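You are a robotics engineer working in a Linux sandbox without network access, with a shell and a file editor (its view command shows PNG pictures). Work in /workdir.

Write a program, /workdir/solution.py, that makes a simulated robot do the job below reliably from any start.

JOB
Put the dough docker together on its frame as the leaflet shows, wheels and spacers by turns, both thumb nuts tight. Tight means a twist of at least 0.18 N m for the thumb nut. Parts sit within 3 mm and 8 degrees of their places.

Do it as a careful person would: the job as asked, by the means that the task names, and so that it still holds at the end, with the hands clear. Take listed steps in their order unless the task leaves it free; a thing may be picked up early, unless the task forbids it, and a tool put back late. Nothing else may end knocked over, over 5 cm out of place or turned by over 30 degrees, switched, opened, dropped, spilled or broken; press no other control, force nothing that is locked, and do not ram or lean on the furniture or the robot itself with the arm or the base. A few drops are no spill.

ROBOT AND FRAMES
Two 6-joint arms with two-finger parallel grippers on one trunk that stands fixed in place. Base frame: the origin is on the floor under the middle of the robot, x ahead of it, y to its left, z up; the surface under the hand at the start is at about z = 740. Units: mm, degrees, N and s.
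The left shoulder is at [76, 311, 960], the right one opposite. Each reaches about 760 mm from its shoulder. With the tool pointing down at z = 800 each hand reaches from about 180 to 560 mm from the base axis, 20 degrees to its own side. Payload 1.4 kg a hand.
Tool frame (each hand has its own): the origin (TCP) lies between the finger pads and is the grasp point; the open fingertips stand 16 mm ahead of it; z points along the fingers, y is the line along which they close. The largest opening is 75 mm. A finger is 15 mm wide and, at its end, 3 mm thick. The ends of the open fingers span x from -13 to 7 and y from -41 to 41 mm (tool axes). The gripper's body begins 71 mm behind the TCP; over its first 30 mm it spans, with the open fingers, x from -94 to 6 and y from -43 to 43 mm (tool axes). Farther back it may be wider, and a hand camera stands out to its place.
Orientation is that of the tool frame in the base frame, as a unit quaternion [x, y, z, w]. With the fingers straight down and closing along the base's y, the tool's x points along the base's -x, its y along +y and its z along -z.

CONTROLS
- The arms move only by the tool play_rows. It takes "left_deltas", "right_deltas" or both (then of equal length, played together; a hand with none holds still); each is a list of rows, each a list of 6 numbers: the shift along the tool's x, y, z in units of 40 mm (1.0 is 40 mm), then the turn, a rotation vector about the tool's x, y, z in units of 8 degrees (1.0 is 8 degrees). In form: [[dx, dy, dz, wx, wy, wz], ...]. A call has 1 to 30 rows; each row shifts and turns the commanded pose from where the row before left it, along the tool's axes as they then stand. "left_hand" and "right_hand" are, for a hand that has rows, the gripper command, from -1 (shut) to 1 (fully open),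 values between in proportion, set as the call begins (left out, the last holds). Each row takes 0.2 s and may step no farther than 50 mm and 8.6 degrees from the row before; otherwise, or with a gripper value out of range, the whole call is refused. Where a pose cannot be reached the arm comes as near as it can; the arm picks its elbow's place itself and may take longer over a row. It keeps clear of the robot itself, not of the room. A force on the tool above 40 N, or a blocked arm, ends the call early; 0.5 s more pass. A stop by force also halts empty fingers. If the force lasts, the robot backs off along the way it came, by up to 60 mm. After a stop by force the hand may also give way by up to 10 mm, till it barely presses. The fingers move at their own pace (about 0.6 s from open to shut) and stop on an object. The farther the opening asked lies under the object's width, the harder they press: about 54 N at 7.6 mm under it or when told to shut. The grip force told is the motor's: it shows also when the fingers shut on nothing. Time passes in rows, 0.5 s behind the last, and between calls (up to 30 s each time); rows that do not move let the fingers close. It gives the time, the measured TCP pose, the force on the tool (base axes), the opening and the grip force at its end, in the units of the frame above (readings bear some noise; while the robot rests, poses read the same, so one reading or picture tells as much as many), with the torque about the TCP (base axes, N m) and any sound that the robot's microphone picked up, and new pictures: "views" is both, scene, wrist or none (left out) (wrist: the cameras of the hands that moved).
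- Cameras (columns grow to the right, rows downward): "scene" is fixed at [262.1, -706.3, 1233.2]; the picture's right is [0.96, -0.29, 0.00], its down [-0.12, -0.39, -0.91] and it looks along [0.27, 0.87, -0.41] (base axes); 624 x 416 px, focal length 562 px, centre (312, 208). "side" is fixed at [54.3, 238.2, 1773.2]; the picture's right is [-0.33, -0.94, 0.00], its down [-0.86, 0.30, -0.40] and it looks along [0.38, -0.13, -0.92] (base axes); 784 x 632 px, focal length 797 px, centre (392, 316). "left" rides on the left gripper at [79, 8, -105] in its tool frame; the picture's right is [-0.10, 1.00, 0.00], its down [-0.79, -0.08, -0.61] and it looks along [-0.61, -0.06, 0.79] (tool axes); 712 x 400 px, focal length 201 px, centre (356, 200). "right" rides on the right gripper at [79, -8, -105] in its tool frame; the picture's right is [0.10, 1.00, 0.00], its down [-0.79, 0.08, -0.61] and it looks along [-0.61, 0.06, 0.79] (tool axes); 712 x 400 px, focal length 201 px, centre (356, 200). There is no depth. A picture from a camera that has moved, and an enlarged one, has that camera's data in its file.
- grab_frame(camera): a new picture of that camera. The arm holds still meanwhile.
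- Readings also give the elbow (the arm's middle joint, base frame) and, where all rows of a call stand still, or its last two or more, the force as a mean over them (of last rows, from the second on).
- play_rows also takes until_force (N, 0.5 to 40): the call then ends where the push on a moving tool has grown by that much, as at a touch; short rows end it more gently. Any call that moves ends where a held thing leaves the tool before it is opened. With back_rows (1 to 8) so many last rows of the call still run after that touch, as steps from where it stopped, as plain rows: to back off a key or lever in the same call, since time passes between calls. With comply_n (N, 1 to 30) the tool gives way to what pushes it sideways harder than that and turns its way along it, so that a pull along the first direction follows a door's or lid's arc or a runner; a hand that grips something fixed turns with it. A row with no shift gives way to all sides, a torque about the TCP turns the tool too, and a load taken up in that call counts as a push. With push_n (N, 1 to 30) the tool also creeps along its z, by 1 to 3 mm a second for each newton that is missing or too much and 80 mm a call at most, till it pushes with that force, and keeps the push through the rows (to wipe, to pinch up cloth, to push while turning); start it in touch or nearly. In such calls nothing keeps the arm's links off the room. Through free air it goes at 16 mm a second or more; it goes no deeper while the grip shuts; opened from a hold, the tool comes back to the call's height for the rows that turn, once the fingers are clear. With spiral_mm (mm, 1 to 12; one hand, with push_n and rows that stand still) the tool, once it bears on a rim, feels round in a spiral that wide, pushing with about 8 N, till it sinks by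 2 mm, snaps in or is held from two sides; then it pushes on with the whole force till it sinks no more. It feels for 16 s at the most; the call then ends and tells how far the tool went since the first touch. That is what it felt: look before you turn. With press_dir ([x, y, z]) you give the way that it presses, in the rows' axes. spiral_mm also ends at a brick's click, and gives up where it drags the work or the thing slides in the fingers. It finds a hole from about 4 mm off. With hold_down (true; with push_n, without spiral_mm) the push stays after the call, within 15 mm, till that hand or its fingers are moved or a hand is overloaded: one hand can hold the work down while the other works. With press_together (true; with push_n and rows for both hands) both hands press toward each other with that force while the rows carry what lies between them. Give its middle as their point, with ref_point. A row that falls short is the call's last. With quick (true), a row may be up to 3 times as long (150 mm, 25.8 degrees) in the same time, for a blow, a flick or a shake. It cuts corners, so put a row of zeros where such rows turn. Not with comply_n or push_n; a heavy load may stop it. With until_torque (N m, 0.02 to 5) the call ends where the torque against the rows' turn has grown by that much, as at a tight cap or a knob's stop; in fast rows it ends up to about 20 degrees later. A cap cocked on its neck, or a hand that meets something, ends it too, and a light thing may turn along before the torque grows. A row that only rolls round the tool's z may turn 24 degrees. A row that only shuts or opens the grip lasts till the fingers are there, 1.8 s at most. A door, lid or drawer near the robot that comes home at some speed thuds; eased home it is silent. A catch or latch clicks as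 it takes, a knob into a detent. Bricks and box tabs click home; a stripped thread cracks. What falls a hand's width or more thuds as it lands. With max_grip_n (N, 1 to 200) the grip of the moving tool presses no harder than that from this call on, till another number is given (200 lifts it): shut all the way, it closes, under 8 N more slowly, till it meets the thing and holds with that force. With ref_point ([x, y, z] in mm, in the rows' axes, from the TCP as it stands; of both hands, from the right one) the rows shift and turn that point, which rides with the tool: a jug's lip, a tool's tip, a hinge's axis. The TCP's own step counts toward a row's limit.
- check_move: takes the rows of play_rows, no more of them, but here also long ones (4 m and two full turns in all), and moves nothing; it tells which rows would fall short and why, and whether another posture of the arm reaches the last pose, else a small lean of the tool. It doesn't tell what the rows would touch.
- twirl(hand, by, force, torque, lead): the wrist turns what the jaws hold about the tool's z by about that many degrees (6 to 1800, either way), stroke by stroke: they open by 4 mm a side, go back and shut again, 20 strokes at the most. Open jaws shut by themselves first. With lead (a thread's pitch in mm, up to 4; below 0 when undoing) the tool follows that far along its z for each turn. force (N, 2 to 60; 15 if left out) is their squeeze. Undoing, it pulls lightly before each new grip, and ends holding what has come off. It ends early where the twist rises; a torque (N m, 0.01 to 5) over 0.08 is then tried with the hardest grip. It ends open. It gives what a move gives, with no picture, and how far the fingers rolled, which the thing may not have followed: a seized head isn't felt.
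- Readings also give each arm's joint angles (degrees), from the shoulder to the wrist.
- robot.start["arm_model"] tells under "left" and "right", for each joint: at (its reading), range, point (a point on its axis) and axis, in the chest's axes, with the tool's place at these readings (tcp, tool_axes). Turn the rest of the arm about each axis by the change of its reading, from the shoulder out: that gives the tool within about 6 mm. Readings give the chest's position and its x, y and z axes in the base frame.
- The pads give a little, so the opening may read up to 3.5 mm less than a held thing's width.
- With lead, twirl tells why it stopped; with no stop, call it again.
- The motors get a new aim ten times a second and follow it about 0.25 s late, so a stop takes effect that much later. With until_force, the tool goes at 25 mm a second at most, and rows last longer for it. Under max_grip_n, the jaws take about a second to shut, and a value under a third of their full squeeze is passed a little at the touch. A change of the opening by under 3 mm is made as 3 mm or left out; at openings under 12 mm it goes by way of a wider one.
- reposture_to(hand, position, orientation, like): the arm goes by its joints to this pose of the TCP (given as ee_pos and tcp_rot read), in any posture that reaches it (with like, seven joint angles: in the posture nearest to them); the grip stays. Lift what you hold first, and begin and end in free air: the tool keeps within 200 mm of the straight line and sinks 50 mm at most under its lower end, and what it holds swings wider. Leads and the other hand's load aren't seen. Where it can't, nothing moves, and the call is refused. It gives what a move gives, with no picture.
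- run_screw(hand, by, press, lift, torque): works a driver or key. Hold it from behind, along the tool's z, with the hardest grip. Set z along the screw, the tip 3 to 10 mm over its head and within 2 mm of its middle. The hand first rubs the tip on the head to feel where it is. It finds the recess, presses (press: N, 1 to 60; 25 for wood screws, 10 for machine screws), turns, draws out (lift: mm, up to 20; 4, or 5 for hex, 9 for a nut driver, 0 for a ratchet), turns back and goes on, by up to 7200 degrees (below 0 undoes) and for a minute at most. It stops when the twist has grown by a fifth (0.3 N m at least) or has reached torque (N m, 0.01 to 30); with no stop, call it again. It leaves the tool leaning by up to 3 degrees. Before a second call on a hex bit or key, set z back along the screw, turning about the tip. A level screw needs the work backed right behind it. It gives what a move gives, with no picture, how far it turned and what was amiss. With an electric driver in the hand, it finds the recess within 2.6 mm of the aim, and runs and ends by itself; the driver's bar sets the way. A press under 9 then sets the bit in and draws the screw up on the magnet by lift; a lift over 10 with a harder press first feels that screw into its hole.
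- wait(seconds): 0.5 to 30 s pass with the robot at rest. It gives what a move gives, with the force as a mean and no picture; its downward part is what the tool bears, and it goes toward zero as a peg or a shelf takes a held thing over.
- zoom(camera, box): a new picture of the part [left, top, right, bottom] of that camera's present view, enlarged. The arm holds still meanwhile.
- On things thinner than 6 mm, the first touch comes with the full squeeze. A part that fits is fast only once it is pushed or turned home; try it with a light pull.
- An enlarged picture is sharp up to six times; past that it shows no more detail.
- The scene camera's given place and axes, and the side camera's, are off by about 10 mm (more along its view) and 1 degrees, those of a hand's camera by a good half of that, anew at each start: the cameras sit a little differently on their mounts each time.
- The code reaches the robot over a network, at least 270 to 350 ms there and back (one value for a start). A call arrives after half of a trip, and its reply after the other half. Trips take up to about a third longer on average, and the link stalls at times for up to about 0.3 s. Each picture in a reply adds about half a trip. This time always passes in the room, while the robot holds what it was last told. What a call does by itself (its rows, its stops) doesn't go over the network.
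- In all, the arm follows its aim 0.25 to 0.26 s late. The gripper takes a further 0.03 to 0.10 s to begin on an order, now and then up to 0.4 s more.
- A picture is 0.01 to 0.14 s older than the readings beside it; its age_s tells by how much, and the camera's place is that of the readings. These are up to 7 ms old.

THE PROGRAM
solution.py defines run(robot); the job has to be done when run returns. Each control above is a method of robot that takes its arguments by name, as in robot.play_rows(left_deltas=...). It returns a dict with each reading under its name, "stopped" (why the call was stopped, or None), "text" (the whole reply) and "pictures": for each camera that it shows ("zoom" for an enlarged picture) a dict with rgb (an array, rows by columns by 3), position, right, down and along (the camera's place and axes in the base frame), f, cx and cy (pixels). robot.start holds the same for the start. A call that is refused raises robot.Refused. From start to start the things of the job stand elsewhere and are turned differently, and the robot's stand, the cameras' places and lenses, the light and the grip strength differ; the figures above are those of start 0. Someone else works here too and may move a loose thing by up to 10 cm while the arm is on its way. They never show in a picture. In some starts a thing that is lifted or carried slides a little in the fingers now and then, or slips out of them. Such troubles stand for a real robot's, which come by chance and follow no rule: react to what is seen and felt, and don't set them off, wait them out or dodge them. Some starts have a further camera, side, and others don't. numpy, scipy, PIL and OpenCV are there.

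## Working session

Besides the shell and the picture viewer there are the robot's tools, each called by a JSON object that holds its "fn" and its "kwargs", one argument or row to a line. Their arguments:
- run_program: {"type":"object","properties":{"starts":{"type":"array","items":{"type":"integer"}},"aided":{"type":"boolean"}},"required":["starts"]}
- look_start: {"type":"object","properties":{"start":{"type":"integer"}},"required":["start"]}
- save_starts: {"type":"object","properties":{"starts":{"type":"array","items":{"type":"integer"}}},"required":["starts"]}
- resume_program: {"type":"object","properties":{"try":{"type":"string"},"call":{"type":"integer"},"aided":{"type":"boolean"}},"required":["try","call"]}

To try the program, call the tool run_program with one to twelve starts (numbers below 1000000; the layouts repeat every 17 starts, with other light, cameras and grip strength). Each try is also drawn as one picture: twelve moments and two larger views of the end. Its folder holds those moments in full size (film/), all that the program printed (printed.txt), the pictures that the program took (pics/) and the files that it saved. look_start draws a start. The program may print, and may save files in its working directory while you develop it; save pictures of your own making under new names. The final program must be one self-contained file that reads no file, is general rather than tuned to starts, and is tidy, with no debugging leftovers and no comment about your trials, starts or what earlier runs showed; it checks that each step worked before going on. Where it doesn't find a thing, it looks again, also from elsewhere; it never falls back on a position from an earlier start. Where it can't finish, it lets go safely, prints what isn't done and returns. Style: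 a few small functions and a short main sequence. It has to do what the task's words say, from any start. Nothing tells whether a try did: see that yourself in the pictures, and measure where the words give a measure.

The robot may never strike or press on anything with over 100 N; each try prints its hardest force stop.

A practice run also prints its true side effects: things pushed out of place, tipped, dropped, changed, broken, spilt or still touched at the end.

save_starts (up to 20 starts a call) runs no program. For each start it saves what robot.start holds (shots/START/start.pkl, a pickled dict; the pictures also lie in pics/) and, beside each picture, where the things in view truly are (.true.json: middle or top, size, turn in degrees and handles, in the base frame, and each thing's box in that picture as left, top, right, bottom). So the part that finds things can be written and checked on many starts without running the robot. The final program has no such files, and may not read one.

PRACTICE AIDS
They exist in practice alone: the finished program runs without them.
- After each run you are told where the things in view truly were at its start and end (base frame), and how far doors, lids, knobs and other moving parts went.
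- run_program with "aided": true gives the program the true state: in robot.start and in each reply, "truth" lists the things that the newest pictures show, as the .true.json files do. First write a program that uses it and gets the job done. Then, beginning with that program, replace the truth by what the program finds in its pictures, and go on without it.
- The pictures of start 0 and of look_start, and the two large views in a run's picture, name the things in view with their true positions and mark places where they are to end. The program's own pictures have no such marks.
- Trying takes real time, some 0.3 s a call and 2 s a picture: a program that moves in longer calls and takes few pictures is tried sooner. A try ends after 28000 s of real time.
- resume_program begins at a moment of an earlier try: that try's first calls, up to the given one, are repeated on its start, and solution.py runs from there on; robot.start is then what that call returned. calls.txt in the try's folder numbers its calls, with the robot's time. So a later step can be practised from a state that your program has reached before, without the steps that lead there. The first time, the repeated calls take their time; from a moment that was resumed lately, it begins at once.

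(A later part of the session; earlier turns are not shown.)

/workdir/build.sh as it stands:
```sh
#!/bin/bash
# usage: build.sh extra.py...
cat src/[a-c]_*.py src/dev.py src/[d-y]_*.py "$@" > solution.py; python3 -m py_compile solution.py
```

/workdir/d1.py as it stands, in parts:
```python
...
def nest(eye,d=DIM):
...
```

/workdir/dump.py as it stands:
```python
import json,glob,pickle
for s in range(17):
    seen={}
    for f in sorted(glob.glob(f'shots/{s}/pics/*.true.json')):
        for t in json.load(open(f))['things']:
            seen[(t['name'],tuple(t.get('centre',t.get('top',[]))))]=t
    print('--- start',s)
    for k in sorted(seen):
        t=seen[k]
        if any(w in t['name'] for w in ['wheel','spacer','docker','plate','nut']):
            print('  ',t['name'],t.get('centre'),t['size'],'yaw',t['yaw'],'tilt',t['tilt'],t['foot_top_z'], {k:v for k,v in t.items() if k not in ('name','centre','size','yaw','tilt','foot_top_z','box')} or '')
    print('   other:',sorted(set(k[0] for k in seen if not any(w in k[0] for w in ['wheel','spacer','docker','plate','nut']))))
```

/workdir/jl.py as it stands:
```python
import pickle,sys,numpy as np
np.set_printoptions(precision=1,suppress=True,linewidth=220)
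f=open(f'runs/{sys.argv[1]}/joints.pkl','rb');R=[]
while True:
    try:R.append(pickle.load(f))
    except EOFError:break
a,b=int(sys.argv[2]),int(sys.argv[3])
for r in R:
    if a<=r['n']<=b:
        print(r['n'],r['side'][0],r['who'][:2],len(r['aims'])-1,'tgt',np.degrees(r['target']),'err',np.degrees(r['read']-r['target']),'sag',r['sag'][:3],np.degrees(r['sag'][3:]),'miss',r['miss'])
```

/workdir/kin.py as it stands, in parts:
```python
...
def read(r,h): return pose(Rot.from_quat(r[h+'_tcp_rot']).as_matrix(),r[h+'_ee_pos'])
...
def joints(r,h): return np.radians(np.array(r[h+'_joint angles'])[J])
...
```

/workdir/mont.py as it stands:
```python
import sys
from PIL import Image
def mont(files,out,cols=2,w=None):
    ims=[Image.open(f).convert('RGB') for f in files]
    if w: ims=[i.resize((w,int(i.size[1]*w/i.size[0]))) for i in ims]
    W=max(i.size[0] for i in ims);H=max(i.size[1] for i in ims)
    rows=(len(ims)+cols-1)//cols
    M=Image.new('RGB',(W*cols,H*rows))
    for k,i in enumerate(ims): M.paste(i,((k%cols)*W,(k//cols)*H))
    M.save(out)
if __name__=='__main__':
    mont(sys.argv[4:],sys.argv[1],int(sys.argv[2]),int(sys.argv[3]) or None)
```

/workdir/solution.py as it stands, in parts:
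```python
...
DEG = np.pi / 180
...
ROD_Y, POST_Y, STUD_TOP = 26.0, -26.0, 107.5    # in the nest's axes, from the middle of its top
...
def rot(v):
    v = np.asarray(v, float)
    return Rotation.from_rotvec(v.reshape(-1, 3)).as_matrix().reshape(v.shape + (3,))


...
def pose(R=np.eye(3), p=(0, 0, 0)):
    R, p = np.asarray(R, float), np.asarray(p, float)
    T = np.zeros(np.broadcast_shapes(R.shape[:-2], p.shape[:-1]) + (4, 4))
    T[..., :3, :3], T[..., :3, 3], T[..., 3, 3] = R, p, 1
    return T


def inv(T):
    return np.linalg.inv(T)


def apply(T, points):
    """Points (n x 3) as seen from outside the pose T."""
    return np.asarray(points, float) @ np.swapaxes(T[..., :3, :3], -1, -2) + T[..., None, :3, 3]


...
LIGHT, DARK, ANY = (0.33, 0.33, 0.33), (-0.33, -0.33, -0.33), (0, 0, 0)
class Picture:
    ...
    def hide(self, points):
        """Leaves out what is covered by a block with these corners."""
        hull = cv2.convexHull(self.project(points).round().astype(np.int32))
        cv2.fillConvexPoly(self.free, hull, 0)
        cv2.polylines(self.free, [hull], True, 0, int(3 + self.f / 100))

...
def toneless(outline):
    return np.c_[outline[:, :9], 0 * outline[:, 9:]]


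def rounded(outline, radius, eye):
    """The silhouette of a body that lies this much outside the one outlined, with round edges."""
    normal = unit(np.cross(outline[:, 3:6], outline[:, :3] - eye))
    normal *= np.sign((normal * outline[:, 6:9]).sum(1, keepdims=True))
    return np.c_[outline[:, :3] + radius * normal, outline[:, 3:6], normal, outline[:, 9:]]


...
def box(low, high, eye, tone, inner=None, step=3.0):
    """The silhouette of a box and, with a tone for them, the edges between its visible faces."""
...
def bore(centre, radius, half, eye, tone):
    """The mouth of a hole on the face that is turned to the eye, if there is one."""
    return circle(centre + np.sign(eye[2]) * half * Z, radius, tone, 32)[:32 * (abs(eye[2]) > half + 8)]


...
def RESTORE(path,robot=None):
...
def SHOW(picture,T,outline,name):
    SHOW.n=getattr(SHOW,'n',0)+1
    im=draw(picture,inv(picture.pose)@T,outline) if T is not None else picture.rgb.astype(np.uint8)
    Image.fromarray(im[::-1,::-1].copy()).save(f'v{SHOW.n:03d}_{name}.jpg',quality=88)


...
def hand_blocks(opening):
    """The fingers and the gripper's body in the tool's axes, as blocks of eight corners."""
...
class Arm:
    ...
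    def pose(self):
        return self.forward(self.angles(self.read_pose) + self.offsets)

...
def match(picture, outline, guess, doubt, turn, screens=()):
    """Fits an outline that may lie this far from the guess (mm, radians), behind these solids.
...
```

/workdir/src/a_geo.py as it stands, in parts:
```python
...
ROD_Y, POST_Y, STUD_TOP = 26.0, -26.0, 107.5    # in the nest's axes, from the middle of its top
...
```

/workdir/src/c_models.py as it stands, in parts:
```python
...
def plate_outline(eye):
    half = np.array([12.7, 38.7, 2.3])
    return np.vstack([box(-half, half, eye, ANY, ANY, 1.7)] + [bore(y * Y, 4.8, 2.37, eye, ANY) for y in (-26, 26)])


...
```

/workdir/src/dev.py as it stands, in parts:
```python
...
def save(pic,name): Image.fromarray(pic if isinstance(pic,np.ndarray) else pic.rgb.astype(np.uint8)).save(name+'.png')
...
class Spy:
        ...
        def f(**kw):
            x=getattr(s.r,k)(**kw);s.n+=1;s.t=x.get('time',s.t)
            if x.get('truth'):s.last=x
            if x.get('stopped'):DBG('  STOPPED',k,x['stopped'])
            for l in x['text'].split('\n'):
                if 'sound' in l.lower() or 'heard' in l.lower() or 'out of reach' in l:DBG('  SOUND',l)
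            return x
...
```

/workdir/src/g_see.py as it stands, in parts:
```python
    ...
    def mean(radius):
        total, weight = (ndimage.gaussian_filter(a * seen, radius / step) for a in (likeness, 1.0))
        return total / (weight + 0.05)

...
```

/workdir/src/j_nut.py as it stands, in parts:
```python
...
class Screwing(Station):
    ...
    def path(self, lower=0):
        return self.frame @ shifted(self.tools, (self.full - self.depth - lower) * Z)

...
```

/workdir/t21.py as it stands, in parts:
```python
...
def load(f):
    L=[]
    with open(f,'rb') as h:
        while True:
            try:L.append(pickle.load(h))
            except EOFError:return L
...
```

View /workdir/a.png

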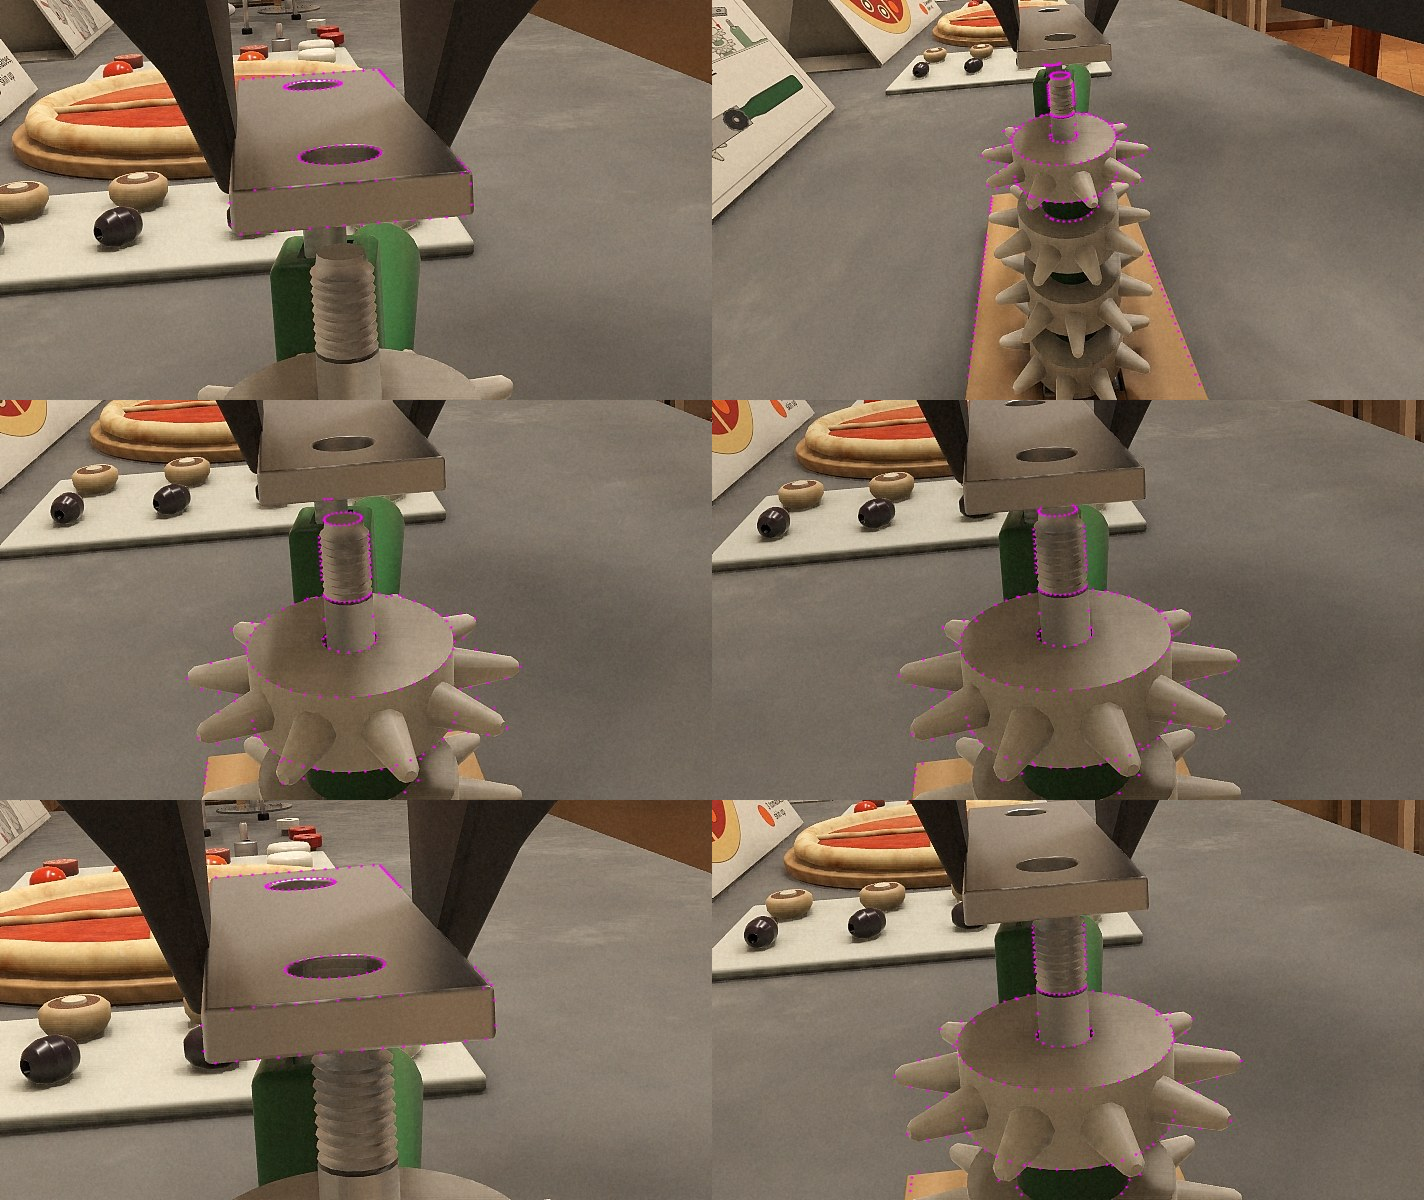

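```bash
cd /workdir && tail -1 runs/027_start1/calls.txt; ls runs/027_start1/pics | grep png | sort -n | sed -n '1,8p;$p' | tr '\n' ' '; grep -c zoom runs/027_start1/calls.txt; head -12 runs/027_start1/calls.txt | tr '\n' ';'; ls runs/027_start1/pics | grep png | sort -n | awk -F_ '$1>440 && $1<480' | tr '\n' ' '
```

```text
1365 1871.0 s play_rows
000_left.png 000_right.png 000_scene.png 000_side.png 005_zoom.png 006_zoom.png 007_zoom.png 010_zoom.png 1423_zoom.png 624
1 3.0 s play_rows;2 6.0 s play_rows;3 8.7 s play_rows;4 9.0 s zoom;5 9.6 s zoom;6 10.3 s zoom;7 13.0 s play_rows;8 13.3 s zoom;9 14.0 s zoom;10 16.9 s play_rows;11 17.2 s zoom;12 19.9 s play_rows;443_zoom.png 446_zoom.png 451_zoom.png 452_zoom.png 455_zoom.png 459_zoom.png 460_zoom.png 462_zoom.png 463_zoom.png 464_zoom.png 466_zoom.png 469_zoom.png 470_zoom.png 472_zoom.png 473_zoom.png 474_zoom.png 
```

```bash
cd /workdir && cat > vmap.py <<'EOF'
import glob,json,os,pickle,numpy as np
from PIL import Image
def vmap(run):
    """v-file -> raw picture path"""
    c=f'runs/{run}/vmap.pkl'
    if os.path.exists(c):return pickle.load(open(c,'rb'))
    P=sorted(glob.glob(f'runs/{run}/pics/*_zoom.png'),key=lambda f:int(os.path.basename(f).split('_')[0]))
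    th=lambda im:np.asarray(im.convert('RGB').resize((89,50),Image.BOX),np.float32)
    T=np.array([th(Image.open(f).rotate(180)) for f in P]);M={};j=0
    for v in sorted(glob.glob(f'runs/{run}/v*.jpg'),key=lambda f:int(os.path.basename(f)[1:].split('_')[0])):
        d=np.median(abs(T[j:j+40]-th(Image.open(v))).sum(-1).reshape(-1,4450),1)+abs(T[j:j+40]-th(Image.open(v))).mean((1,2,3))
        k=j+int(np.argmin(d));M[os.path.basename(v)]=P[k];j=k
    pickle.dump(M,open(c,'wb'));return M
def shot(f):
    d=json.load(open(f[:-3]+'json'));d['rgb']=np.array(Image.open(f).convert('RGB'));return d
if __name__=='__main__':
    import sys
    for r in sys.argv[1:]:M=vmap(r);print(r,len(M))
EOF
python3 vmap.py 027_start{1,2,3,4} & python3 vmap.py 027_start{6,7,8,12,14}; wait; python3 - <<'EOF'
from PIL import Image
from vmap import *
M=vmap('027_start1')
a=Image.open(M['v151_m_side .jpg']).rotate(180);b=Image.open(M['v153_m_side .jpg']).rotate(180)
W=Image.new('RGB',(1424,1000))
W.paste(a,(0,0));W.paste(b,(712,0))
W.paste(b.crop((215,135,334,235)).resize((712,600),Image.BICUBIC),(0,400));W.paste(b.crop((365,125,484,225)).resize((712,600),Image.BICUBIC),(712,400))
W.save('a.png');print('ok')
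EOF
```

```text
027_start6 89
027_start7 209
027_start8 234
027_start12 235
027_start14 166
027_start1 460
027_start2 178
027_start3 221
027_start4 157
ok
```

View /workdir/a.png

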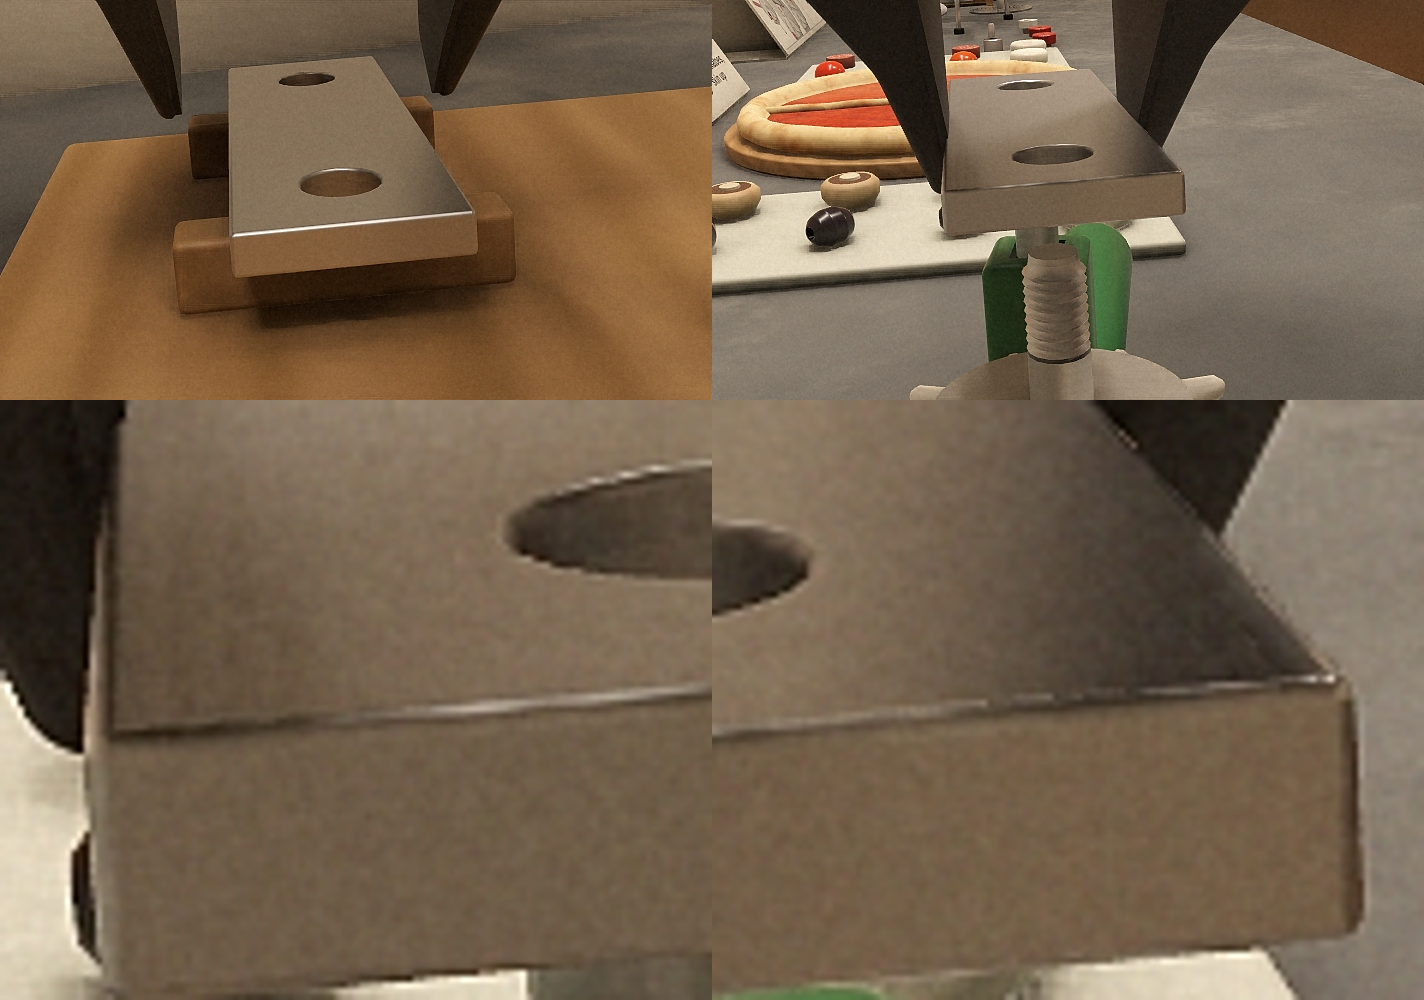

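```bash
cd /workdir && ./build.sh && cat > t30.py <<'EOF'
import re,sys,os
exec(open('solution.py').read())
from vmap import *
DBG=SHOW=lambda *a:None
def load(arm,f,opening):
    p=Picture(shot(f));arm.read_pose=p.read_pose@inv(arm.nominal_mount);p.pose=arm.camera
    for piece in hand_blocks(opening):p.hide(apply(inv(arm.mount),piece))
    return p
data=[]
for s in (1,2,3,7,8,12,14):
    run=f'027_start{s}';M=vmap(run);V=list(M);b=RESTORE(f'runs/{run}/cp_step7.pkl')
    L=[l for l in open(f'runs/{run}/log.txt') if l.startswith('  sight')];tips=[v for v in V if 'tips' in v];assert len(L)==len(tips)
    L=dict(zip(tips,L));arm=b.arms[0];st=None;n=0
    for i,v in enumerate(V):
        if 'tips' in v and 'm_side' in V[i-1] and 'error' in L[v] and n<5:
            m=re.search(r"sight \S+ \[(.*?)\] \[(.*?)\] error \[(.*?)\].*'true', \[(.*?)\]",L[v])
            d,r,e=(np.array(m[k].split(),float) for k in(1,2,3));t=np.array(m[4].split(','),float)
            if e[2]<0:continue
            tip=np.array([0,0,STUD_TOP]);R=rot(r*DEG);F=b.nest@pose(R,tip+d-R@tip)
            p=load(arm,M[V[i-1]],25);data.append((s,p,F,F@pose(p=tip+e+2.5*Z),t));n+=1
def test(name,outline):
    res=[]
    for s,p,F,G,t in data:
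        T=G
        for _ in range(2):T,sh=match(p,outline,T,4,(0.04,0.04,0.06))
        q=inv(F)@T;res.append(np.r_[s,t-q[:3,3]+[0,0,51.5],sh])
    res=np.array(res);a=np.array([np.median(res[res[:,0]==s],0) for s in np.unique(res[:,0])])
    print(name,'y',a[:,2],'mean',a[:,1:].mean(0),'sd',a[:,1:4].std(0))
test('old',plate_outline)
def make(r,hr,inner,hz=2.45,half=(13,39,2.5)):
    def f(eye):
        h=np.array(half)-r
        rows=[rounded(box(-h,h,eye,ANY,None,1.7),r,eye)]+[bore(y*Y,hr,hz,eye,ANY) for y in(-26,26)]
        if inner:
            a=box(-h-.7*r,h+.7*r,eye,ANY,LIGHT,1.7);rows.append(toneless(a[a[:,9]>0]))
        return np.vstack(rows)
    return f
for r in(.3,.5,.7):
    for hr in(4.7,4.8,4.9):
        test(f'r{r} hole{hr}',make(r,hr,0))
test('inner',make(.5,4.8,1))
EOF
time python3 t30.py
```

```text
old y [-2.12 -1.56 -2.33 -0.52 -1.37 -0.21  0.5 ] mean [ 0.2  -1.09  0.08  0.89] sd [0.41 0.96 0.28]
r0.3 hole4.7 y [1.25 0.32 0.82 1.63 0.22 2.56 1.85] mean [0.25 1.23 0.74 0.89] sd [0.42 0.79 0.4 ]
r0.3 hole4.8 y [1.36 0.39 0.71 2.67 0.02 2.54 2.67] mean [0.27 1.48 0.76 0.89] sd [0.4  1.06 0.38]
r0.3 hole4.9 y [1.97 0.76 1.37 2.87 0.96 2.6  2.81] mean [0.34 1.9  0.8  0.9 ] sd [0.4  0.82 0.37]
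r0.5 hole4.7 y [ 0.86  0.04  0.44  1.18 -0.24  2.37  1.54] mean [0.26 0.88 0.61 0.89] sd [0.41 0.84 0.38]
r0.5 hole4.8 y [ 0.62 -0.03  0.07  1.71 -0.36  2.4   1.62] mean [0.28 0.86 0.61 0.9 ] sd [0.42 0.97 0.39]
r0.5 hole4.9 y [ 0.74 -0.16  0.82  2.12 -0.07  2.95  2.44] mean [0.32 1.26 0.63 0.9 ] sd [0.4  1.15 0.41]
r0.7 hole4.7 y [ 0.15 -0.39 -0.29  1.03 -0.76  2.04  1.29] mean [0.28 0.44 0.48 0.89] sd [0.42 0.95 0.37]
r0.7 hole4.8 y [-0.01 -0.54 -0.3   1.09 -0.87  1.61  1.8 ] mean [0.29 0.4  0.49 0.9 ] sd [0.41 1.   0.4 ]
r0.7 hole4.9 y [-0.03 -0.52  0.01  1.29 -0.83  2.48  1.93] mean [0.29 0.62 0.52 0.9 ] sd [0.39 1.19 0.43]
inner y [ 0.73  0.2   0.19  1.74 -0.48  1.89  1.62] mean [0.36 0.84 0.65 0.91] sd [0.4  0.86 0.39]
real	0m29.999s
user	0m27.713s
sys	0m4.364s
```

```bash
cd /workdir && python3 - <<'EOF'
import re
s=open('src/c_models.py').read()
s=s.replace("""    half = np.array([12.7, 38.7, 2.3])
    return np.vstack([box(-half, half, eye, ANY, ANY, 1.7)] + [bore(y * Y, 4.8, 2.37, eye, ANY) for y in (-26, 26)])
""","""    half = np.array([12.25, 38.25, 1.75])
    return np.vstack([rounded(box(-half, half, eye, ANY, step=1.7), 0.75, eye)]
                     + [bore(y * Y, 4.7, 2.45, eye, ANY) for y in (ROD_Y, POST_Y)])
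""")
open('src/c_models.py','w').write(s)
EOF
for s in 1 3 7; do echo "== $s"; awk '/CHECKPOINT step9/{f=1} f' runs/027_start$s/log.txt | cut -c1-150 | head -40; ls runs/027_start$s/cp_*9*; done; python3 dump.py | grep -iE "start|nut" | cut -c1-200 | head -60
```

```text
== 1
CHECKPOINT step9 call 1356 time 1847.40
TROUBLE no thumb nut was found where a hand can take it
TROUBLE no thumb nut was found where a hand can take it
TROUBLE no thumb nut was found where a hand can take it
TROUBLE no thumb nut was found where a hand can take it
TROUBLE no thumb nut was found where a hand can take it
TROUBLE no thumb nut was found where a hand can take it
TROUBLE no thumb nut was found where a hand can take it
runs/027_start1/cp_latched9.pkl
runs/027_start1/cp_step9.pkl
== 3
CHECKPOINT step9 call 799 time 1194.10
TROUBLE no thumb nut was found where a hand can take it
TROUBLE no thumb nut was found where a hand can take it
TROUBLE no thumb nut was found where a hand can take it
TROUBLE no thumb nut was found where a hand can take it
TROUBLE no thumb nut was found where a hand can take it
TROUBLE no thumb nut was found where a hand can take it
TROUBLE no thumb nut was found where a hand can take it
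runs/027_start3/cp_latched9.pkl
runs/027_start3/cp_step9.pkl
== 7
CHECKPOINT step9 call 747 time 1107.10
plan th@623,-50 r c2.4 t43 h47 t 1107.10
  identify thumb nut [623.2  -50.76] 0.61 [629.89 -58.88 753.18]
  approach [ 6.69 -8.12  3.29] 16.58 cost 1.88
plan th@629,-58 r c2.4 t45 h47 t 1110.30
  identify thumb nut [629.89 -58.88] 0.79 [633.55 -56.59 751.04]
  approach [3.67 2.29 1.19] 2.63 cost 1.83
  measure thumb nut 0.93 [3.61 4.15 0.43] [ 0.19 -0.23  0.19]
  at hold [33.21  9.16 55.7 ]
  width 27.30
  measure thumb nut 0.38 [2.01 2.01 3.74] [-0.53 -1.76  1.15]
TROUBLE the thumb nut is not where it should be
TROUBLE no thumb nut was found where a hand can take it
TROUBLE no thumb nut was found where a hand can take it
TROUBLE no thumb nut was found where a hand can take it
TROUBLE no thumb nut was found where a hand can take it
TROUBLE no thumb nut was found where a hand can take it
TROUBLE no thumb nut was found where a hand can take it
runs/027_start7/cp_latched9.pkl
runs/027_start7/cp_step9.pkl
--- start 0
   thumb nut [340.0, 148.0, 747.0] [28.0, 27.0, 15.0] yaw -34.0 tilt 0 [740.0, 755.0] 
   thumb nut [501.0, 156.0, 753.0] [28.0, 27.0, 15.0] yaw 176.0 tilt 90 [734.0, 772.0] 
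--- start 1
   thumb nut [320.0, 237.0, 752.0] [28.0, 27.0, 15.0] yaw -128.0 tilt 45 [733.0, 771.0] 
   thumb nut [434.0, 254.0, 757.0] [28.0, 27.0, 15.0] yaw 144.0 tilt 0 [750.0, 765.0] 
--- start 2
   thumb nut [348.0, 297.0, 747.0] [28.0, 27.0, 15.0] yaw -174.0 tilt 0 [740.0, 755.0] 
   thumb nut [557.0, 214.0, 757.0] [28.0, 27.0, 15.0] yaw -159.0 tilt 0 [750.0, 765.0] 
--- start 3
   thumb nut [364.0, 242.0, 747.0] [28.0, 27.0, 15.0] yaw -34.0 tilt 0 [740.0, 755.0] 
   thumb nut [520.0, 204.0, 757.0] [28.0, 27.0, 15.0] yaw 159.0 tilt 0 [750.0, 765.0] 
--- start 4
   thumb nut [450.0, 151.0, 753.0] [28.0, 27.0, 15.0] yaw 44.0 tilt 51 [734.0, 771.0] 
   thumb nut [518.0, 99.0, 747.0] [28.0, 27.0, 15.0] yaw -107.0 tilt 0 [740.0, 755.0] 
--- start 5
   thumb nut [541.0, 86.0, 747.0] [28.0, 27.0, 15.0] yaw -148.0 tilt 0 [740.0, 755.0] 
   thumb nut [599.0, 27.0, 747.0] [28.0, 27.0, 15.0] yaw -73.0 tilt 0 [740.0, 755.0] 
--- start 6
   thumb nut [432.0, 68.0, 747.0] [28.0, 27.0, 15.0] yaw 65.0 tilt 0 [740.0, 755.0] 
   thumb nut [492.0, 168.0, 757.0] [28.0, 27.0, 15.0] yaw -96.0 tilt 0 [750.0, 765.0] 
--- start 7
   thumb nut [414.0, 66.0, 747.0] [28.0, 27.0, 15.0] yaw 50.0 tilt 0 [740.0, 755.0] 
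   thumb nut [616.0, -62.0, 747.0] [28.0, 27.0, 15.0] yaw -125.0 tilt 0 [740.0, 755.0] 
--- start 8
   thumb nut [381.0, 202.0, 757.0] [28.0, 27.0, 15.0] yaw 158.0 tilt 0 [750.0, 765.0] 
   thumb nut [414.0, 254.0, 757.0] [28.0, 27.0, 15.0] yaw 104.0 tilt 0 [750.0, 765.0] 
--- start 9
   thumb nut [475.0, 204.0, 753.0] [28.0, 27.0, 15.0] yaw -128.0 tilt 56 [733.0, 773.0] 
   thumb nut [568.0, 224.0, 757.0] [28.0, 27.0, 15.0] yaw -113.0 tilt 0 [750.0, 765.0] 
--- start 10
   thumb nut [355.0, 187.0, 747.0] [28.0, 27.0, 15.0] yaw -46.0 tilt 0 [740.0, 755.0] 
   thumb nut [542.0, 164.0, 757.0] [28.0, 27.0, 15.0] yaw -5.0 tilt 0 [750.0, 765.0] 
--- start 11
   thumb nut [388.0, -8.0, 747.0] [28.0, 27.0, 15.0] yaw -22.0 tilt 0 [740.0, 755.0] 
   thumb nut [507.0, 177.0, 757.0] [28.0, 27.0, 15.0] yaw 61.0 tilt 0 [750.0, 765.0] 
--- start 12
   thumb nut [395.0, 343.0, 747.0] [28.0, 27.0, 15.0] yaw 18.0 tilt 0 [740.0, 755.0] 
   thumb nut [577.0, 218.0, 757.0] [28.0, 27.0, 15.0] yaw 150.0 tilt 0 [750.0, 765.0] 
--- start 13
   thumb nut [413.0, 67.0, 747.0] [28.0, 27.0, 15.0] yaw -131.0 tilt 0 [740.0, 755.0] 
   thumb nut [535.0, 146.0, 757.0] [28.0, 27.0, 15.0] yaw -92.0 tilt 0 [750.0, 765.0] 
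--- start 14
   thumb nut [323.0, 274.0, 747.0] [28.0, 27.0, 15.0] yaw 120.0 tilt 0 [740.0, 755.0] 
   thumb nut [572.0, 253.0, 757.0] [28.0, 27.0, 15.0] yaw 55.0 tilt 0 [750.0, 765.0] 
--- start 15
   thumb nut [389.0, 70.0, 747.0] [28.0, 27.0, 15.0] yaw -52.0 tilt 0 [740.0, 755.0] 
   thumb nut [441.0, 115.0, 747.0] [28.0, 27.0, 15.0] yaw -179.0 tilt 0 [740.0, 755.0] 
--- start 16
   thumb nut [363.0, -68.0, 747.0] [28.0, 27.0, 15.0] yaw -152.0 tilt 0 [740.0, 755.0] 
   thumb nut [507.0, 40.0, 749.0] [28.0, 27.0, 15.0] yaw -176.0 tilt 14 [738.0, 760.0] 
```

```bash
cd /workdir && python3 jl.py 027_start7 747 768; python3 dump.py | grep -E "start|frame" | paste - - | cut -c1-90; cd runs/027_start7; ls v20[4-9]*; python3 ../../mont.py ../../a.png 3 520 v20[6-9]* film/$(ls film | tail -3 | head -1) film/$(ls film | tail -2 | head -1); ls film
```

```text
747 r ['move', 'tighten'] 4 tgt [ 24.2  42.   67.9  45.7  63.3 -42.2] err [ 0.1 -0.1  0.2 -0.2  0.  -0.1] sag [ 5.4 -0.7  2.3] [0.2 0.1 0.4] miss [-0.6  0.8  0.1]
748 r ['move', 'travel'] 9 tgt [ 17.6  68.6  44.2  39.4  59.  -46.1] err [ 0.   0.4 -0.2  0.2  0.   0.1] sag [ 5.6 -1.   2.2] [0.2 0.1 0.4] miss [-1.1 -0.2 -3.5]
751 r ['move', 'travel'] 1 tgt [ 15.8  70.3  41.8  39.8  55.9 -44.8] err [-0.1 -0.7  1.  -0.5 -0.1 -0.3] sag [ 6.4 -0.8  4.8] [ 0.3 -0.3  0.4] miss [-0.3 -0.6  2.4]
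754 r ['move', 'take'] 2 tgt [ 16.3  79.1  27.7  47.6  57.2 -46.1] err [-0.1  1.3 -1.4  1.3  0.2  0.2] sag [ 6.5 -0.5  3.6] [ 0.3 -0.1  0.4] miss [-2.6 -2.5 -7.2]
755 r ['move', 'take'] 2 tgt [ 16.3  79.7  28.7  46.   57.2 -46.1] err [-0.  -0.8  0.6 -1.   0.1  0.1] sag [8.6 1.4 8.4] [ 0.6 -0.9  0.6] miss [3.6 0.9 6. ]
757 r ['move', 'take'] 5 tgt [ 16.5  86.5  25.   50.1  57.  -45.9] err [-0.2 -2.4 -2.  -1.3 -0.7 -0.1] sag [5.8 0.7 3.7] [ 0.4 -0.1  0.7] miss [22.1  6.9 38.1]
758 r ['move', 'settle'] 1 tgt [ 16.5  86.6  25.   50.3  57.  -45.9] err [-0.2 -5.1  1.7 -5.6 -0.9 -0.6] sag [ 1.  -4.1 -1.1] [-0.4  0.7  0.5] miss [32.7  9.3 51. ]
759 r ['move', 'settle'] 1 tgt [ 16.5  86.7  25.   50.5  57.  -46. ] err [-0.3 -7.8  6.3 -8.3 -0.8 -0.7] sag [-3.8 -8.9 -5.9] [-1.2  1.5  0. ] miss [33.2  9.2 55.7]
761 r ['move', 'take'] 3 tgt [ 16.5  82.7  25.2  54.4  57.  -46. ] err [-0.4 -5.9 10.9 -6.9  0.6 -0.6] sag [ -8.6 -13.7 -10.7] [-2.   2.3 -0.5] miss [ 3.2 -5.6  6.4]
763 r ['move', 'travel'] 1 tgt [ 16.5  86.5  25.   50.9  57.  -46. ] err [-0.4 -6.6  5.3 -1.7  0.1  0.7] sag [-11.2  -9.2 -15.5] [-1.9  3.1 -0.3] miss [ 9.8 -1.2 39. ]
765 r ['move', 'recover'] 4 tgt [ 16.5  78.4  31.2  52.8  57.  -46.1] err [ 0.  -2.   5.4 -5.3  0.5 -0.7] sag [-16.   -8.3 -20.3] [-2.6  3.9  0.5] miss [ 4.4 -0.2 -4.4]
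766 r ['move', 'recover'] 4 tgt [ 16.5  73.7  30.4  58.4  57.  -46.2] err [ 0.2 -2.3  8.1 -1.4  1.3 -0.4] sag [-19.5  -8.1 -16.8] [-2.6  4.7  0.2] miss [-20.2  -8.3 -19.9]
767 r ['move', 'recover'] 4 tgt [ 16.4  69.1  29.3  64.2  56.9 -46.3] err [ 0.4 -2.8  8.1 -1.8  1.3  0.3] sag [-14.7  -3.3 -12. ] [-1.8  3.9  0.1] miss [-17.3  -5.  -15.2]
768 r ['move', 'recover'] 4 tgt [ 16.2  64.8  27.5  70.5  56.9 -46.5] err [ 0.6 -2.   5.7 -0.9  0.7  0.8] sag [-9.9  0.7 -7.2] [-1.   3.1  0.4] miss [-14.    0.5 -10.3]
--- start 0	   dough docker frame [507.0, 40.0, 810.0] [78.0, 26.0, 112.0] yaw -90.0 tilt 
--- start 1	   dough docker frame [507.0, -60.0, 810.0] [78.0, 26.0, 112.0] yaw -90.0 tilt
--- start 2	   dough docker frame [507.0, -60.0, 810.0] [78.0, 26.0, 112.0] yaw -90.0 tilt
--- start 3	   dough docker frame [507.0, -60.0, 810.0] [78.0, 26.0, 112.0] yaw -90.0 tilt
--- start 4	   dough docker frame [557.0, -60.0, 810.0] [78.0, 26.0, 112.0] yaw -90.0 tilt
--- start 5	   dough docker frame [507.0, -60.0, 810.0] [78.0, 26.0, 112.0] yaw -90.0 tilt
--- start 6	   dough docker frame [507.0, -60.0, 810.0] [78.0, 26.0, 112.0] yaw -90.0 tilt
--- start 7	   dough docker frame [507.0, -60.0, 810.0] [78.0, 26.0, 112.0] yaw -90.0 tilt
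--- start 8	   dough docker frame [507.0, -60.0, 810.0] [78.0, 26.0, 112.0] yaw -90.0 tilt
--- start 9	   dough docker frame [557.0, -10.0, 810.0] [78.0, 26.0, 112.0] yaw -90.0 tilt
--- start 10	   dough docker frame [507.0, -60.0, 810.0] [78.0, 26.0, 112.0] yaw -90.0 til
--- start 11	   dough docker frame [557.0, -10.0, 810.0] [78.0, 26.0, 112.0] yaw -90.0 til
--- start 12	   dough docker frame [507.0, 40.0, 810.0] [78.0, 26.0, 112.0] yaw -90.0 tilt
--- start 13	   dough docker frame [507.0, -60.0, 810.0] [78.0, 26.0, 112.0] yaw -90.0 til
--- start 14	   dough docker frame [507.0, -60.0, 810.0] [78.0, 26.0, 112.0] yaw -90.0 til
--- start 15	   dough docker frame [507.0, -60.0, 810.0] [78.0, 26.0, 112.0] yaw -90.0 til
--- start 16	   dough docker frame [507.0, -60.0, 810.0] [78.0, 26.0, 112.0] yaw -90.0 til
v204_tips.jpg
v205_m_thumb.jpg
v206_id_thumb.jpg
v207_id_thumb.jpg
v208_m_thumb.jpg
v209_m_thumb.jpg
00_0s.png
01_37s.png
02_86s.png
03_122s.png
04_174s.png
05_282s.png
06_394s.png
07_605s.png
08_708s.png
09_831s.png
10_1029s.png
11_1157s.png
```

View /workdir/a.png

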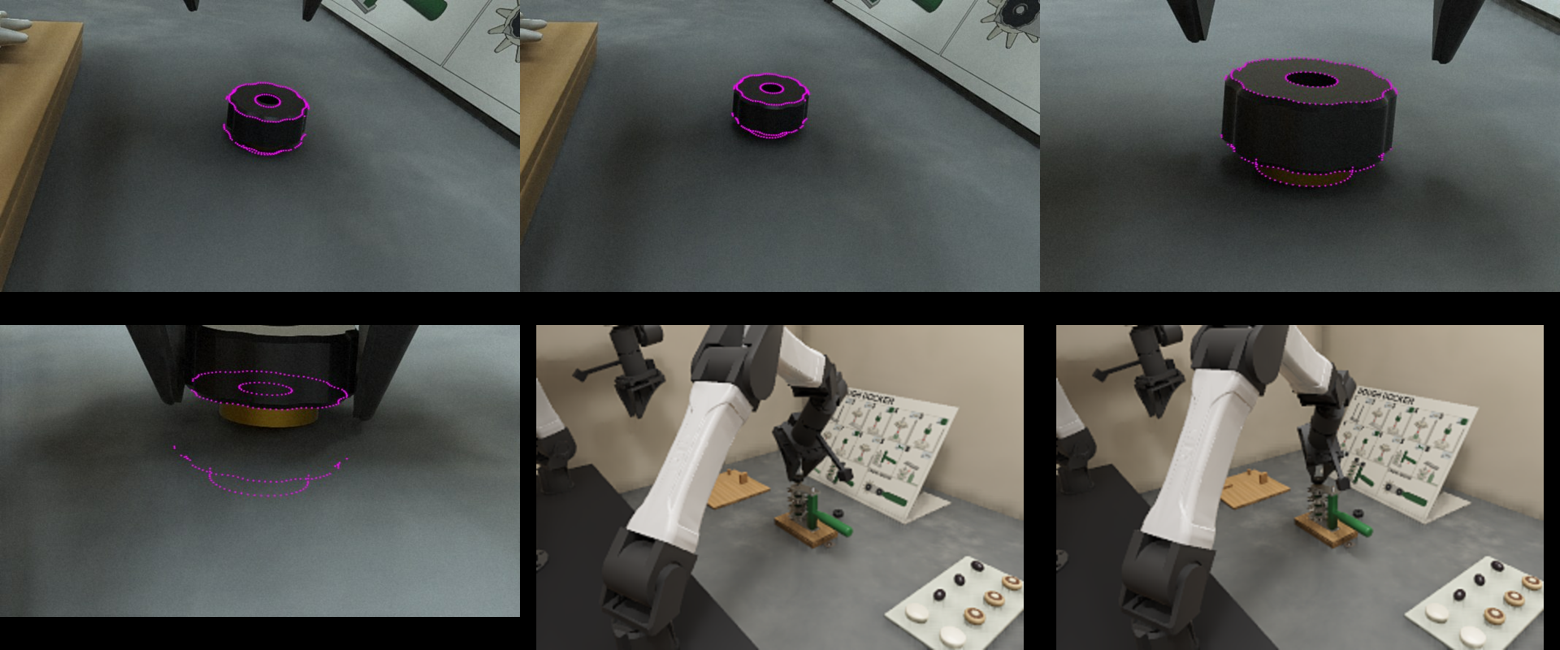

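```bash
cd /workdir && cat > jl3.py <<'EOF'
import pickle,sys,glob,numpy as np
np.set_printoptions(precision=1,suppress=True,linewidth=220)
for p in sorted(glob.glob(f'runs/{sys.argv[1]}/joints.pkl')):
    f=open(p,'rb');R=[]
    while True:
        try:R.append(pickle.load(f))
        except EOFError:break
    last=-9;S=np.array([r['sag'][:3] for r in R])
    print(p.split('/')[1],'sag pct',np.percentile(np.linalg.norm(S,axis=1),[50,90,99]))
    for r in R:
        if np.linalg.norm(r['miss'])>float(sys.argv[2]) and r['target'][2]>np.radians(34):
            if r['n']>last+6:print('  ',r['n'],r['side'][0],r['who'][:3],len(r['aims'])-1,'tgt',np.degrees(r['target']).round(),'err',np.degrees(r['read']-r['target']),'sag',r['sag'][:3],'miss',r['miss'],r['ft'])
            last=r['n']
EOF
python3 jl3.py '027_*' 11
```

```text
027_start1 sag pct [ 4.4  8.8 10.5]
   520 l ['move', 'push', 'peck'] 5 tgt [ 31.  55.  55.  42.  53. -51.] err [-0.1 -1.2 -0.4 -0.1 -0.5  0.1] sag [ 0.3 -1.9  6.2] miss [ 2.9 -2.5 14.6] [-0.6, 2.0, 3.2]
   531 l ['move', 'push', 'peck'] 5 tgt [ 31.  55.  54.  43.  53. -51.] err [-0.1 -0.7 -0.7 -0.1 -0.3  0.1] sag [ 1.6 -0.5  3.6] miss [ 3.2 -2.4 10.7] [2.4, -1.2, 2.0]
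   757 l ['move', 'push', 'peck'] 5 tgt [ 31.  55.  54.  44.  52. -51.] err [-0.1 -0.3 -1.6  0.9 -0.5 -0. ] sag [ 0.1 -2.7  7.6] miss [ 2.9 -2.1 11.8] [2.7, -1.2, 3.4]
   938 l ['move', 'push', 'peck'] 5 tgt [ 31.  55.  54.  44.  52. -51.] err [ 0.  -0.5 -1.4  0.7  0.1  0.2] sag [ 0.4 -3.2  7.4] miss [ 2.8 -2.2 11.1] [1.1, 0.0, 2.6]
   1015 l ['move', 'push', 'peck'] 5 tgt [ 31.  56.  53.  44.  52. -51.] err [-0.1 -0.4 -1.3  0.8 -0.2 -0.1] sag [-0.4 -3.2 10.7] miss [ 2.7 -1.3 10.8] [2.4, -0.8, 2.4]
027_start12 sag pct [3.5 6.  6.7]
   259 r ['move', 'go', 'ease'] 2 tgt [ 42.  49.  60.  35. 105.  30.] err [-0.  -0.8 -0.4 -0.3  0.4  0.2] sag [0.3 0.3 5.2] miss [ 3.6  1.9 10.5] [1.5, 2.4, 2.4]
027_start14 sag pct [ 2.7  5.3 13.7]
027_start15 sag pct [0.9 1.9 2.4]
027_start2 sag pct [2.8 6.7 6.7]
   331 r ['move', 'push', 'peck'] 3 tgt [30. 33. 92. 16. 90.  4.] err [-0.1 -0.5 -0.8 -0.5  0.1  0.1] sag [1.2 1.9 0.8] miss [ 6.6  1.9 10. ] [0.4, 0.9, 2.9]
027_start3 sag pct [1.4 5.1 8.1]
027_start4 sag pct [ 2.4  5.6 13.7]
   386 l ['move', 'travel', 'approach'] 21 tgt [-10.  58.  54.  61.  55. -75.] err [ 0.1  0.7  1.3 -1.5 -0.5  0.6] sag [-1.4  0.2 -0.7] miss [ -2.1  -2.9 -11. ] [7.5, 0.4, -2.0]
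   399 l ['move', 'take', 'fetch'] 3 tgt [ -9.  58.  59.  56.  58. -75.] err [ 0.1  0.8  1.8 -1.  -0.5 -0. ] sag [-3.2 13.2 -7.2] miss [ -7.2  -3.6 -13.7] [0.6, -2.5, -2.7]
   450 l ['move', 'go', 'lower'] 4 tgt [ 56.  81.  66. -64. 130. -89.] err [ 0.  -1.1 -0.  -0.1  1.1 -0.7] sag [ 0.3 -0.4  3.5] miss [ 0.9  0.9 12.4] [-3.1, 3.4, 2.8]
027_start6 sag pct [ 5.   9.3 11. ]
027_start7 sag pct [ 3.4  5.9 17.3]
027_start8 sag pct [4.1 5.9 8. ]
```

```bash
cd /workdir && python3 jl.py 027_start4 347 405 | cut -c1-175
```

```text
347 r ['move', 'travel'] 18 tgt [-13.2  -8.  108.5  71.9  91.6  -1.4] err [ 0.4  0.1 -0.2 -0.2  0.3  0.5] sag [ 3.1 -1.1  4.6] [-0.  -0.2 -0.1] miss [2.  0.8 0.7]
348 l ['move', 'travel'] 17 tgt [-10.7  64.9  41.7  51.   82.3  21.8] err [-0.1 -1.2  1.3 -0.6 -0.2  0.1] sag [ 0.7 -0.8  1.4] [-0.2 -0.1  0. ] miss [-0.2  0.1  4.9]
353 l ['move', 'travel'] 1 tgt [-10.2  57.8  56.6  39.8  83.4  22. ] err [ 0.1  0.2 -1.   0.6  0.1 -0. ] sag [ 0.9 -0.9 -2.5] [-0.1  0.3 -0.1] miss [ 1.7 -0.6  2.2]
358 l ['move', 'take'] 2 tgt [-10.1  59.7  59.8  34.8  83.6  22. ] err [ 0.2  0.6 -1.   1.2 -0.1 -0. ] sag [-0.1 -0.5 -3.7] [-0.2  0.3 -0. ] miss [-1.  -2.2 -1.4]
359 l ['move', 'take'] 2 tgt [-10.1  60.6  60.4  33.3  83.6  22. ] err [ 0.   0.4 -0.   0.  -0.1  0.2] sag [ 0.5  0.8 -2.9] [-0.  -0.1  0.1] miss [-0.8 -0.6 -2.9]
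361 l ['move', 'take'] 5 tgt [-10.1  61.9  60.9  31.6  83.8  22.2] err [ 0.   0.3  0.1 -0.7 -0.1  0.1] sag [ 1.   1.1 -1.1] [ 0.1 -0.3  0. ] miss [ 1.  -0.5 -2.8]
362 l ['move', 'settle'] 1 tgt [-10.1  61.9  60.8  31.6  83.8  22.2] err [ 0.1  0.2 -0.1  0.3  0.2 -0. ] sag [0.4 1.4 0.6] [ 0.1 -0.1  0.1] miss [-1.1 -0.5 -1.5]
363 l ['move', 'settle'] 1 tgt [-10.1  61.9  60.8  31.7  83.8  22.2] err [-0.   0.3 -0.2  0.3  0.2  0.1] sag [0.8 1.6 1.1] [ 0.1 -0.2  0.1] miss [-1.3  0.2 -2.1]
365 l ['move', 'take'] 3 tgt [-10.1  58.8  58.7  37.   83.8  22.2] err [-0.2 -0.2  0.4 -0.3  0.1 -0. ] sag [1.4 1.5 2.2] [ 0.1 -0.5 -0. ] miss [-0.3  2.4 -0. ]
368 l ['move', 'travel'] 1 tgt [-10.1  61.7  60.7  32.   83.8  22.2] err [ 0.1 -0.1 -0.4  0.6  0.3  0.1] sag [1.6 0.3 2.2] [ 0.  -0.4 -0.1] miss [0.2 0.1 2.2]
370 l ['move', 'recover'] 4 tgt [-10.1  57.9  57.5  39.1  83.8  22.2] err [ 0.1  0.4 -1.   0.3  0.1 -0.1] sag [1.5 0.2 1.3] [-0.1 -0.5 -0.2] miss [2.4 0.2 0.7]
371 l ['move', 'travel'] 1 tgt [-10.   57.6  57.2  39.2  84.   22.2] err [-0.1  0.5 -1.   0.6 -0.1 -0.1] sag [0.3 0.1 0.9] [-0.2 -0.4 -0.1] miss [0.8 1.1 0.2]
375 l ['move', 'take'] 2 tgt [-9.7 62.6 53.3 39.7 84.6 16.3] err [-0.2 -0.3  0.3 -0.2 -0.1 -0. ] sag [ 0.1 -0.2  0.9] [-0.2 -0.4 -0.1] miss [0.5 1.5 2.1]
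376 l ['move', 'take'] 2 tgt [-9.7 63.4 54.1 38.1 84.6 16.3] err [ 0.  -0.7  1.1 -0.7 -0.1 -0. ] sag [-0.1 -1.  -0.2] [-0.1 -0.2 -0.2] miss [-0.3 -0.6  1.9]
378 l ['move', 'take'] 5 tgt [-9.6 64.1 56.  35.1 84.5 16.1] err [-0.   0.2 -0.7  0.8 -0.4 -0.1] sag [-0.  -0.7 -1. ] [-0.1 -0.1 -0.1] miss [ 0.4 -0.8  1.8]
379 l ['move', 'settle'] 1 tgt [-9.6 64.1 55.9 35.2 84.5 16.1] err [-0.1  0.3 -0.4  0.5 -0.4 -0.1] sag [-0.2 -0.4 -1.7] [-0.  -0.1 -0. ] miss [-0.9 -0.5 -1. ]
381 l ['move', 'take'] 3 tgt [-9.6 61.2 53.5 40.6 84.5 16.1] err [ 0.   0.1  0.6 -0.5 -0.1 -0. ] sag [ 0.1 -0.3 -1.4] [ 0.1 -0.2  0. ] miss [-1.2 -1.  -3.9]
383 l ['move', 'travel'] 1 tgt [-9.6 63.9 55.8 35.5 84.5 16.1] err [ 0.1 -0.8 -0.   0.4  0.1 -0.1] sag [1.1 0.5 1.7] [ 0.2 -0.4  0.1] miss [ 0.9 -0.3  6.8]
385 l ['move', 'recover'] 4 tgt [-9.6 60.4 52.2 42.7 84.5 16.1] err [-0.1  0.8 -0.8 -0.2 -0.1 -0.1] sag [ 0.3  0.7 -3.1] [ 0.1 -0.1  0.2] miss [ 2.3  0.7 -3.1]
386 l ['move', 'travel'] 21 tgt [ -9.7  57.6  54.2  61.5  54.8 -75.2] err [ 0.1  0.7  1.3 -1.5 -0.5  0.6] sag [-1.4  0.2 -0.7] [0.1 0.  0.3] miss [ -2.1  -2.9 -11. ]
392 l ['move', 'take'] 3 tgt [ -9.4  58.8  59.6  54.1  57.5 -75.4] err [ 0.5 -0.9  0.   0.4 -0.1  0.1] sag [0.3 2.5 4.1] [ 0.7 -0.6 -0. ] miss [ 1.3 -4.2  7.8]
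393 l ['move', 'take'] 3 tgt [ -9.4  59.6  60.3  52.6  57.5 -75.4] err [ 0.5 -0.4 -0.3  0.4 -0.1 -0.4] sag [-0.8  5.8 -0.7] [ 0.7 -0.2  0.3] miss [ 1.8 -3.9  4.4]
395 l ['move', 'take'] 5 tgt [ -9.1  60.7  61.4  50.4  58.4 -75.1] err [ 0.2 -0.5  0.5 -0.4 -0.4  0.2] sag [-2.2  8.9 -4.2] [0.7 0.2 0.9] miss [ 1.  -2.8  2.4]
396 l ['move', 'settle'] 1 tgt [ -9.1  60.7  61.3  50.4  58.4 -75.1] err [ 0.2  0.  -0.2  0.3 -0.1  0.1] sag [-3. 11. -6.] [1.  0.5 1. ] miss [ 0.2 -2.2  0.9]
397 l ['move', 'settle'] 1 tgt [ -9.1  60.7  61.3  50.5  58.4 -75.1] err [ 0.2 -0.  -0.3  0.3 -0.1  0.1] sag [-3.1 12.1 -6.5] [1.1 0.4 1.1] miss [ 0.3 -2.1  1.4]
399 l ['move', 'take'] 3 tgt [ -9.1  57.7  58.8  56.   58.4 -75.1] err [ 0.1  0.8  1.8 -1.  -0.5 -0. ] sag [-3.2 13.2 -7.2] [1.1 0.4 1.1] miss [ -7.2  -3.6 -13.7]
401 l ['move', 'travel'] 24 tgt [ 49.6  35.7 102.9  18.4  73.5 -38.9] err [-0.9 -1.6  3.2  0.2  1.5 -0.1] sag [ 1.6 16.1 -2.4] [ 1.8 -0.4  1.2] miss [-3.5 20.1 -2.8]
403 l ['move', 'set_down'] 6 tgt [ 49.6  39.2 103.9  13.9  73.5 -39. ] err [-0.9 -1.2  1.8  0.5  0.8 -1. ] sag [ 4.4 11.3 -0.2] [ 1.  -0.5  0.4] miss [ 0.5 13.8  0.7]
405 l ['move', 'set_down'] 4 tgt [ 49.6  33.4 101.6  22.1  73.5 -39. ] err [-0.9 -0.7  1.2  0.2  0.9 -1.2] sag [ 4.4 11.3 -0.2] [ 1.  -0.5  0.4] miss [ 3.4 11.3 -0.9]
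```

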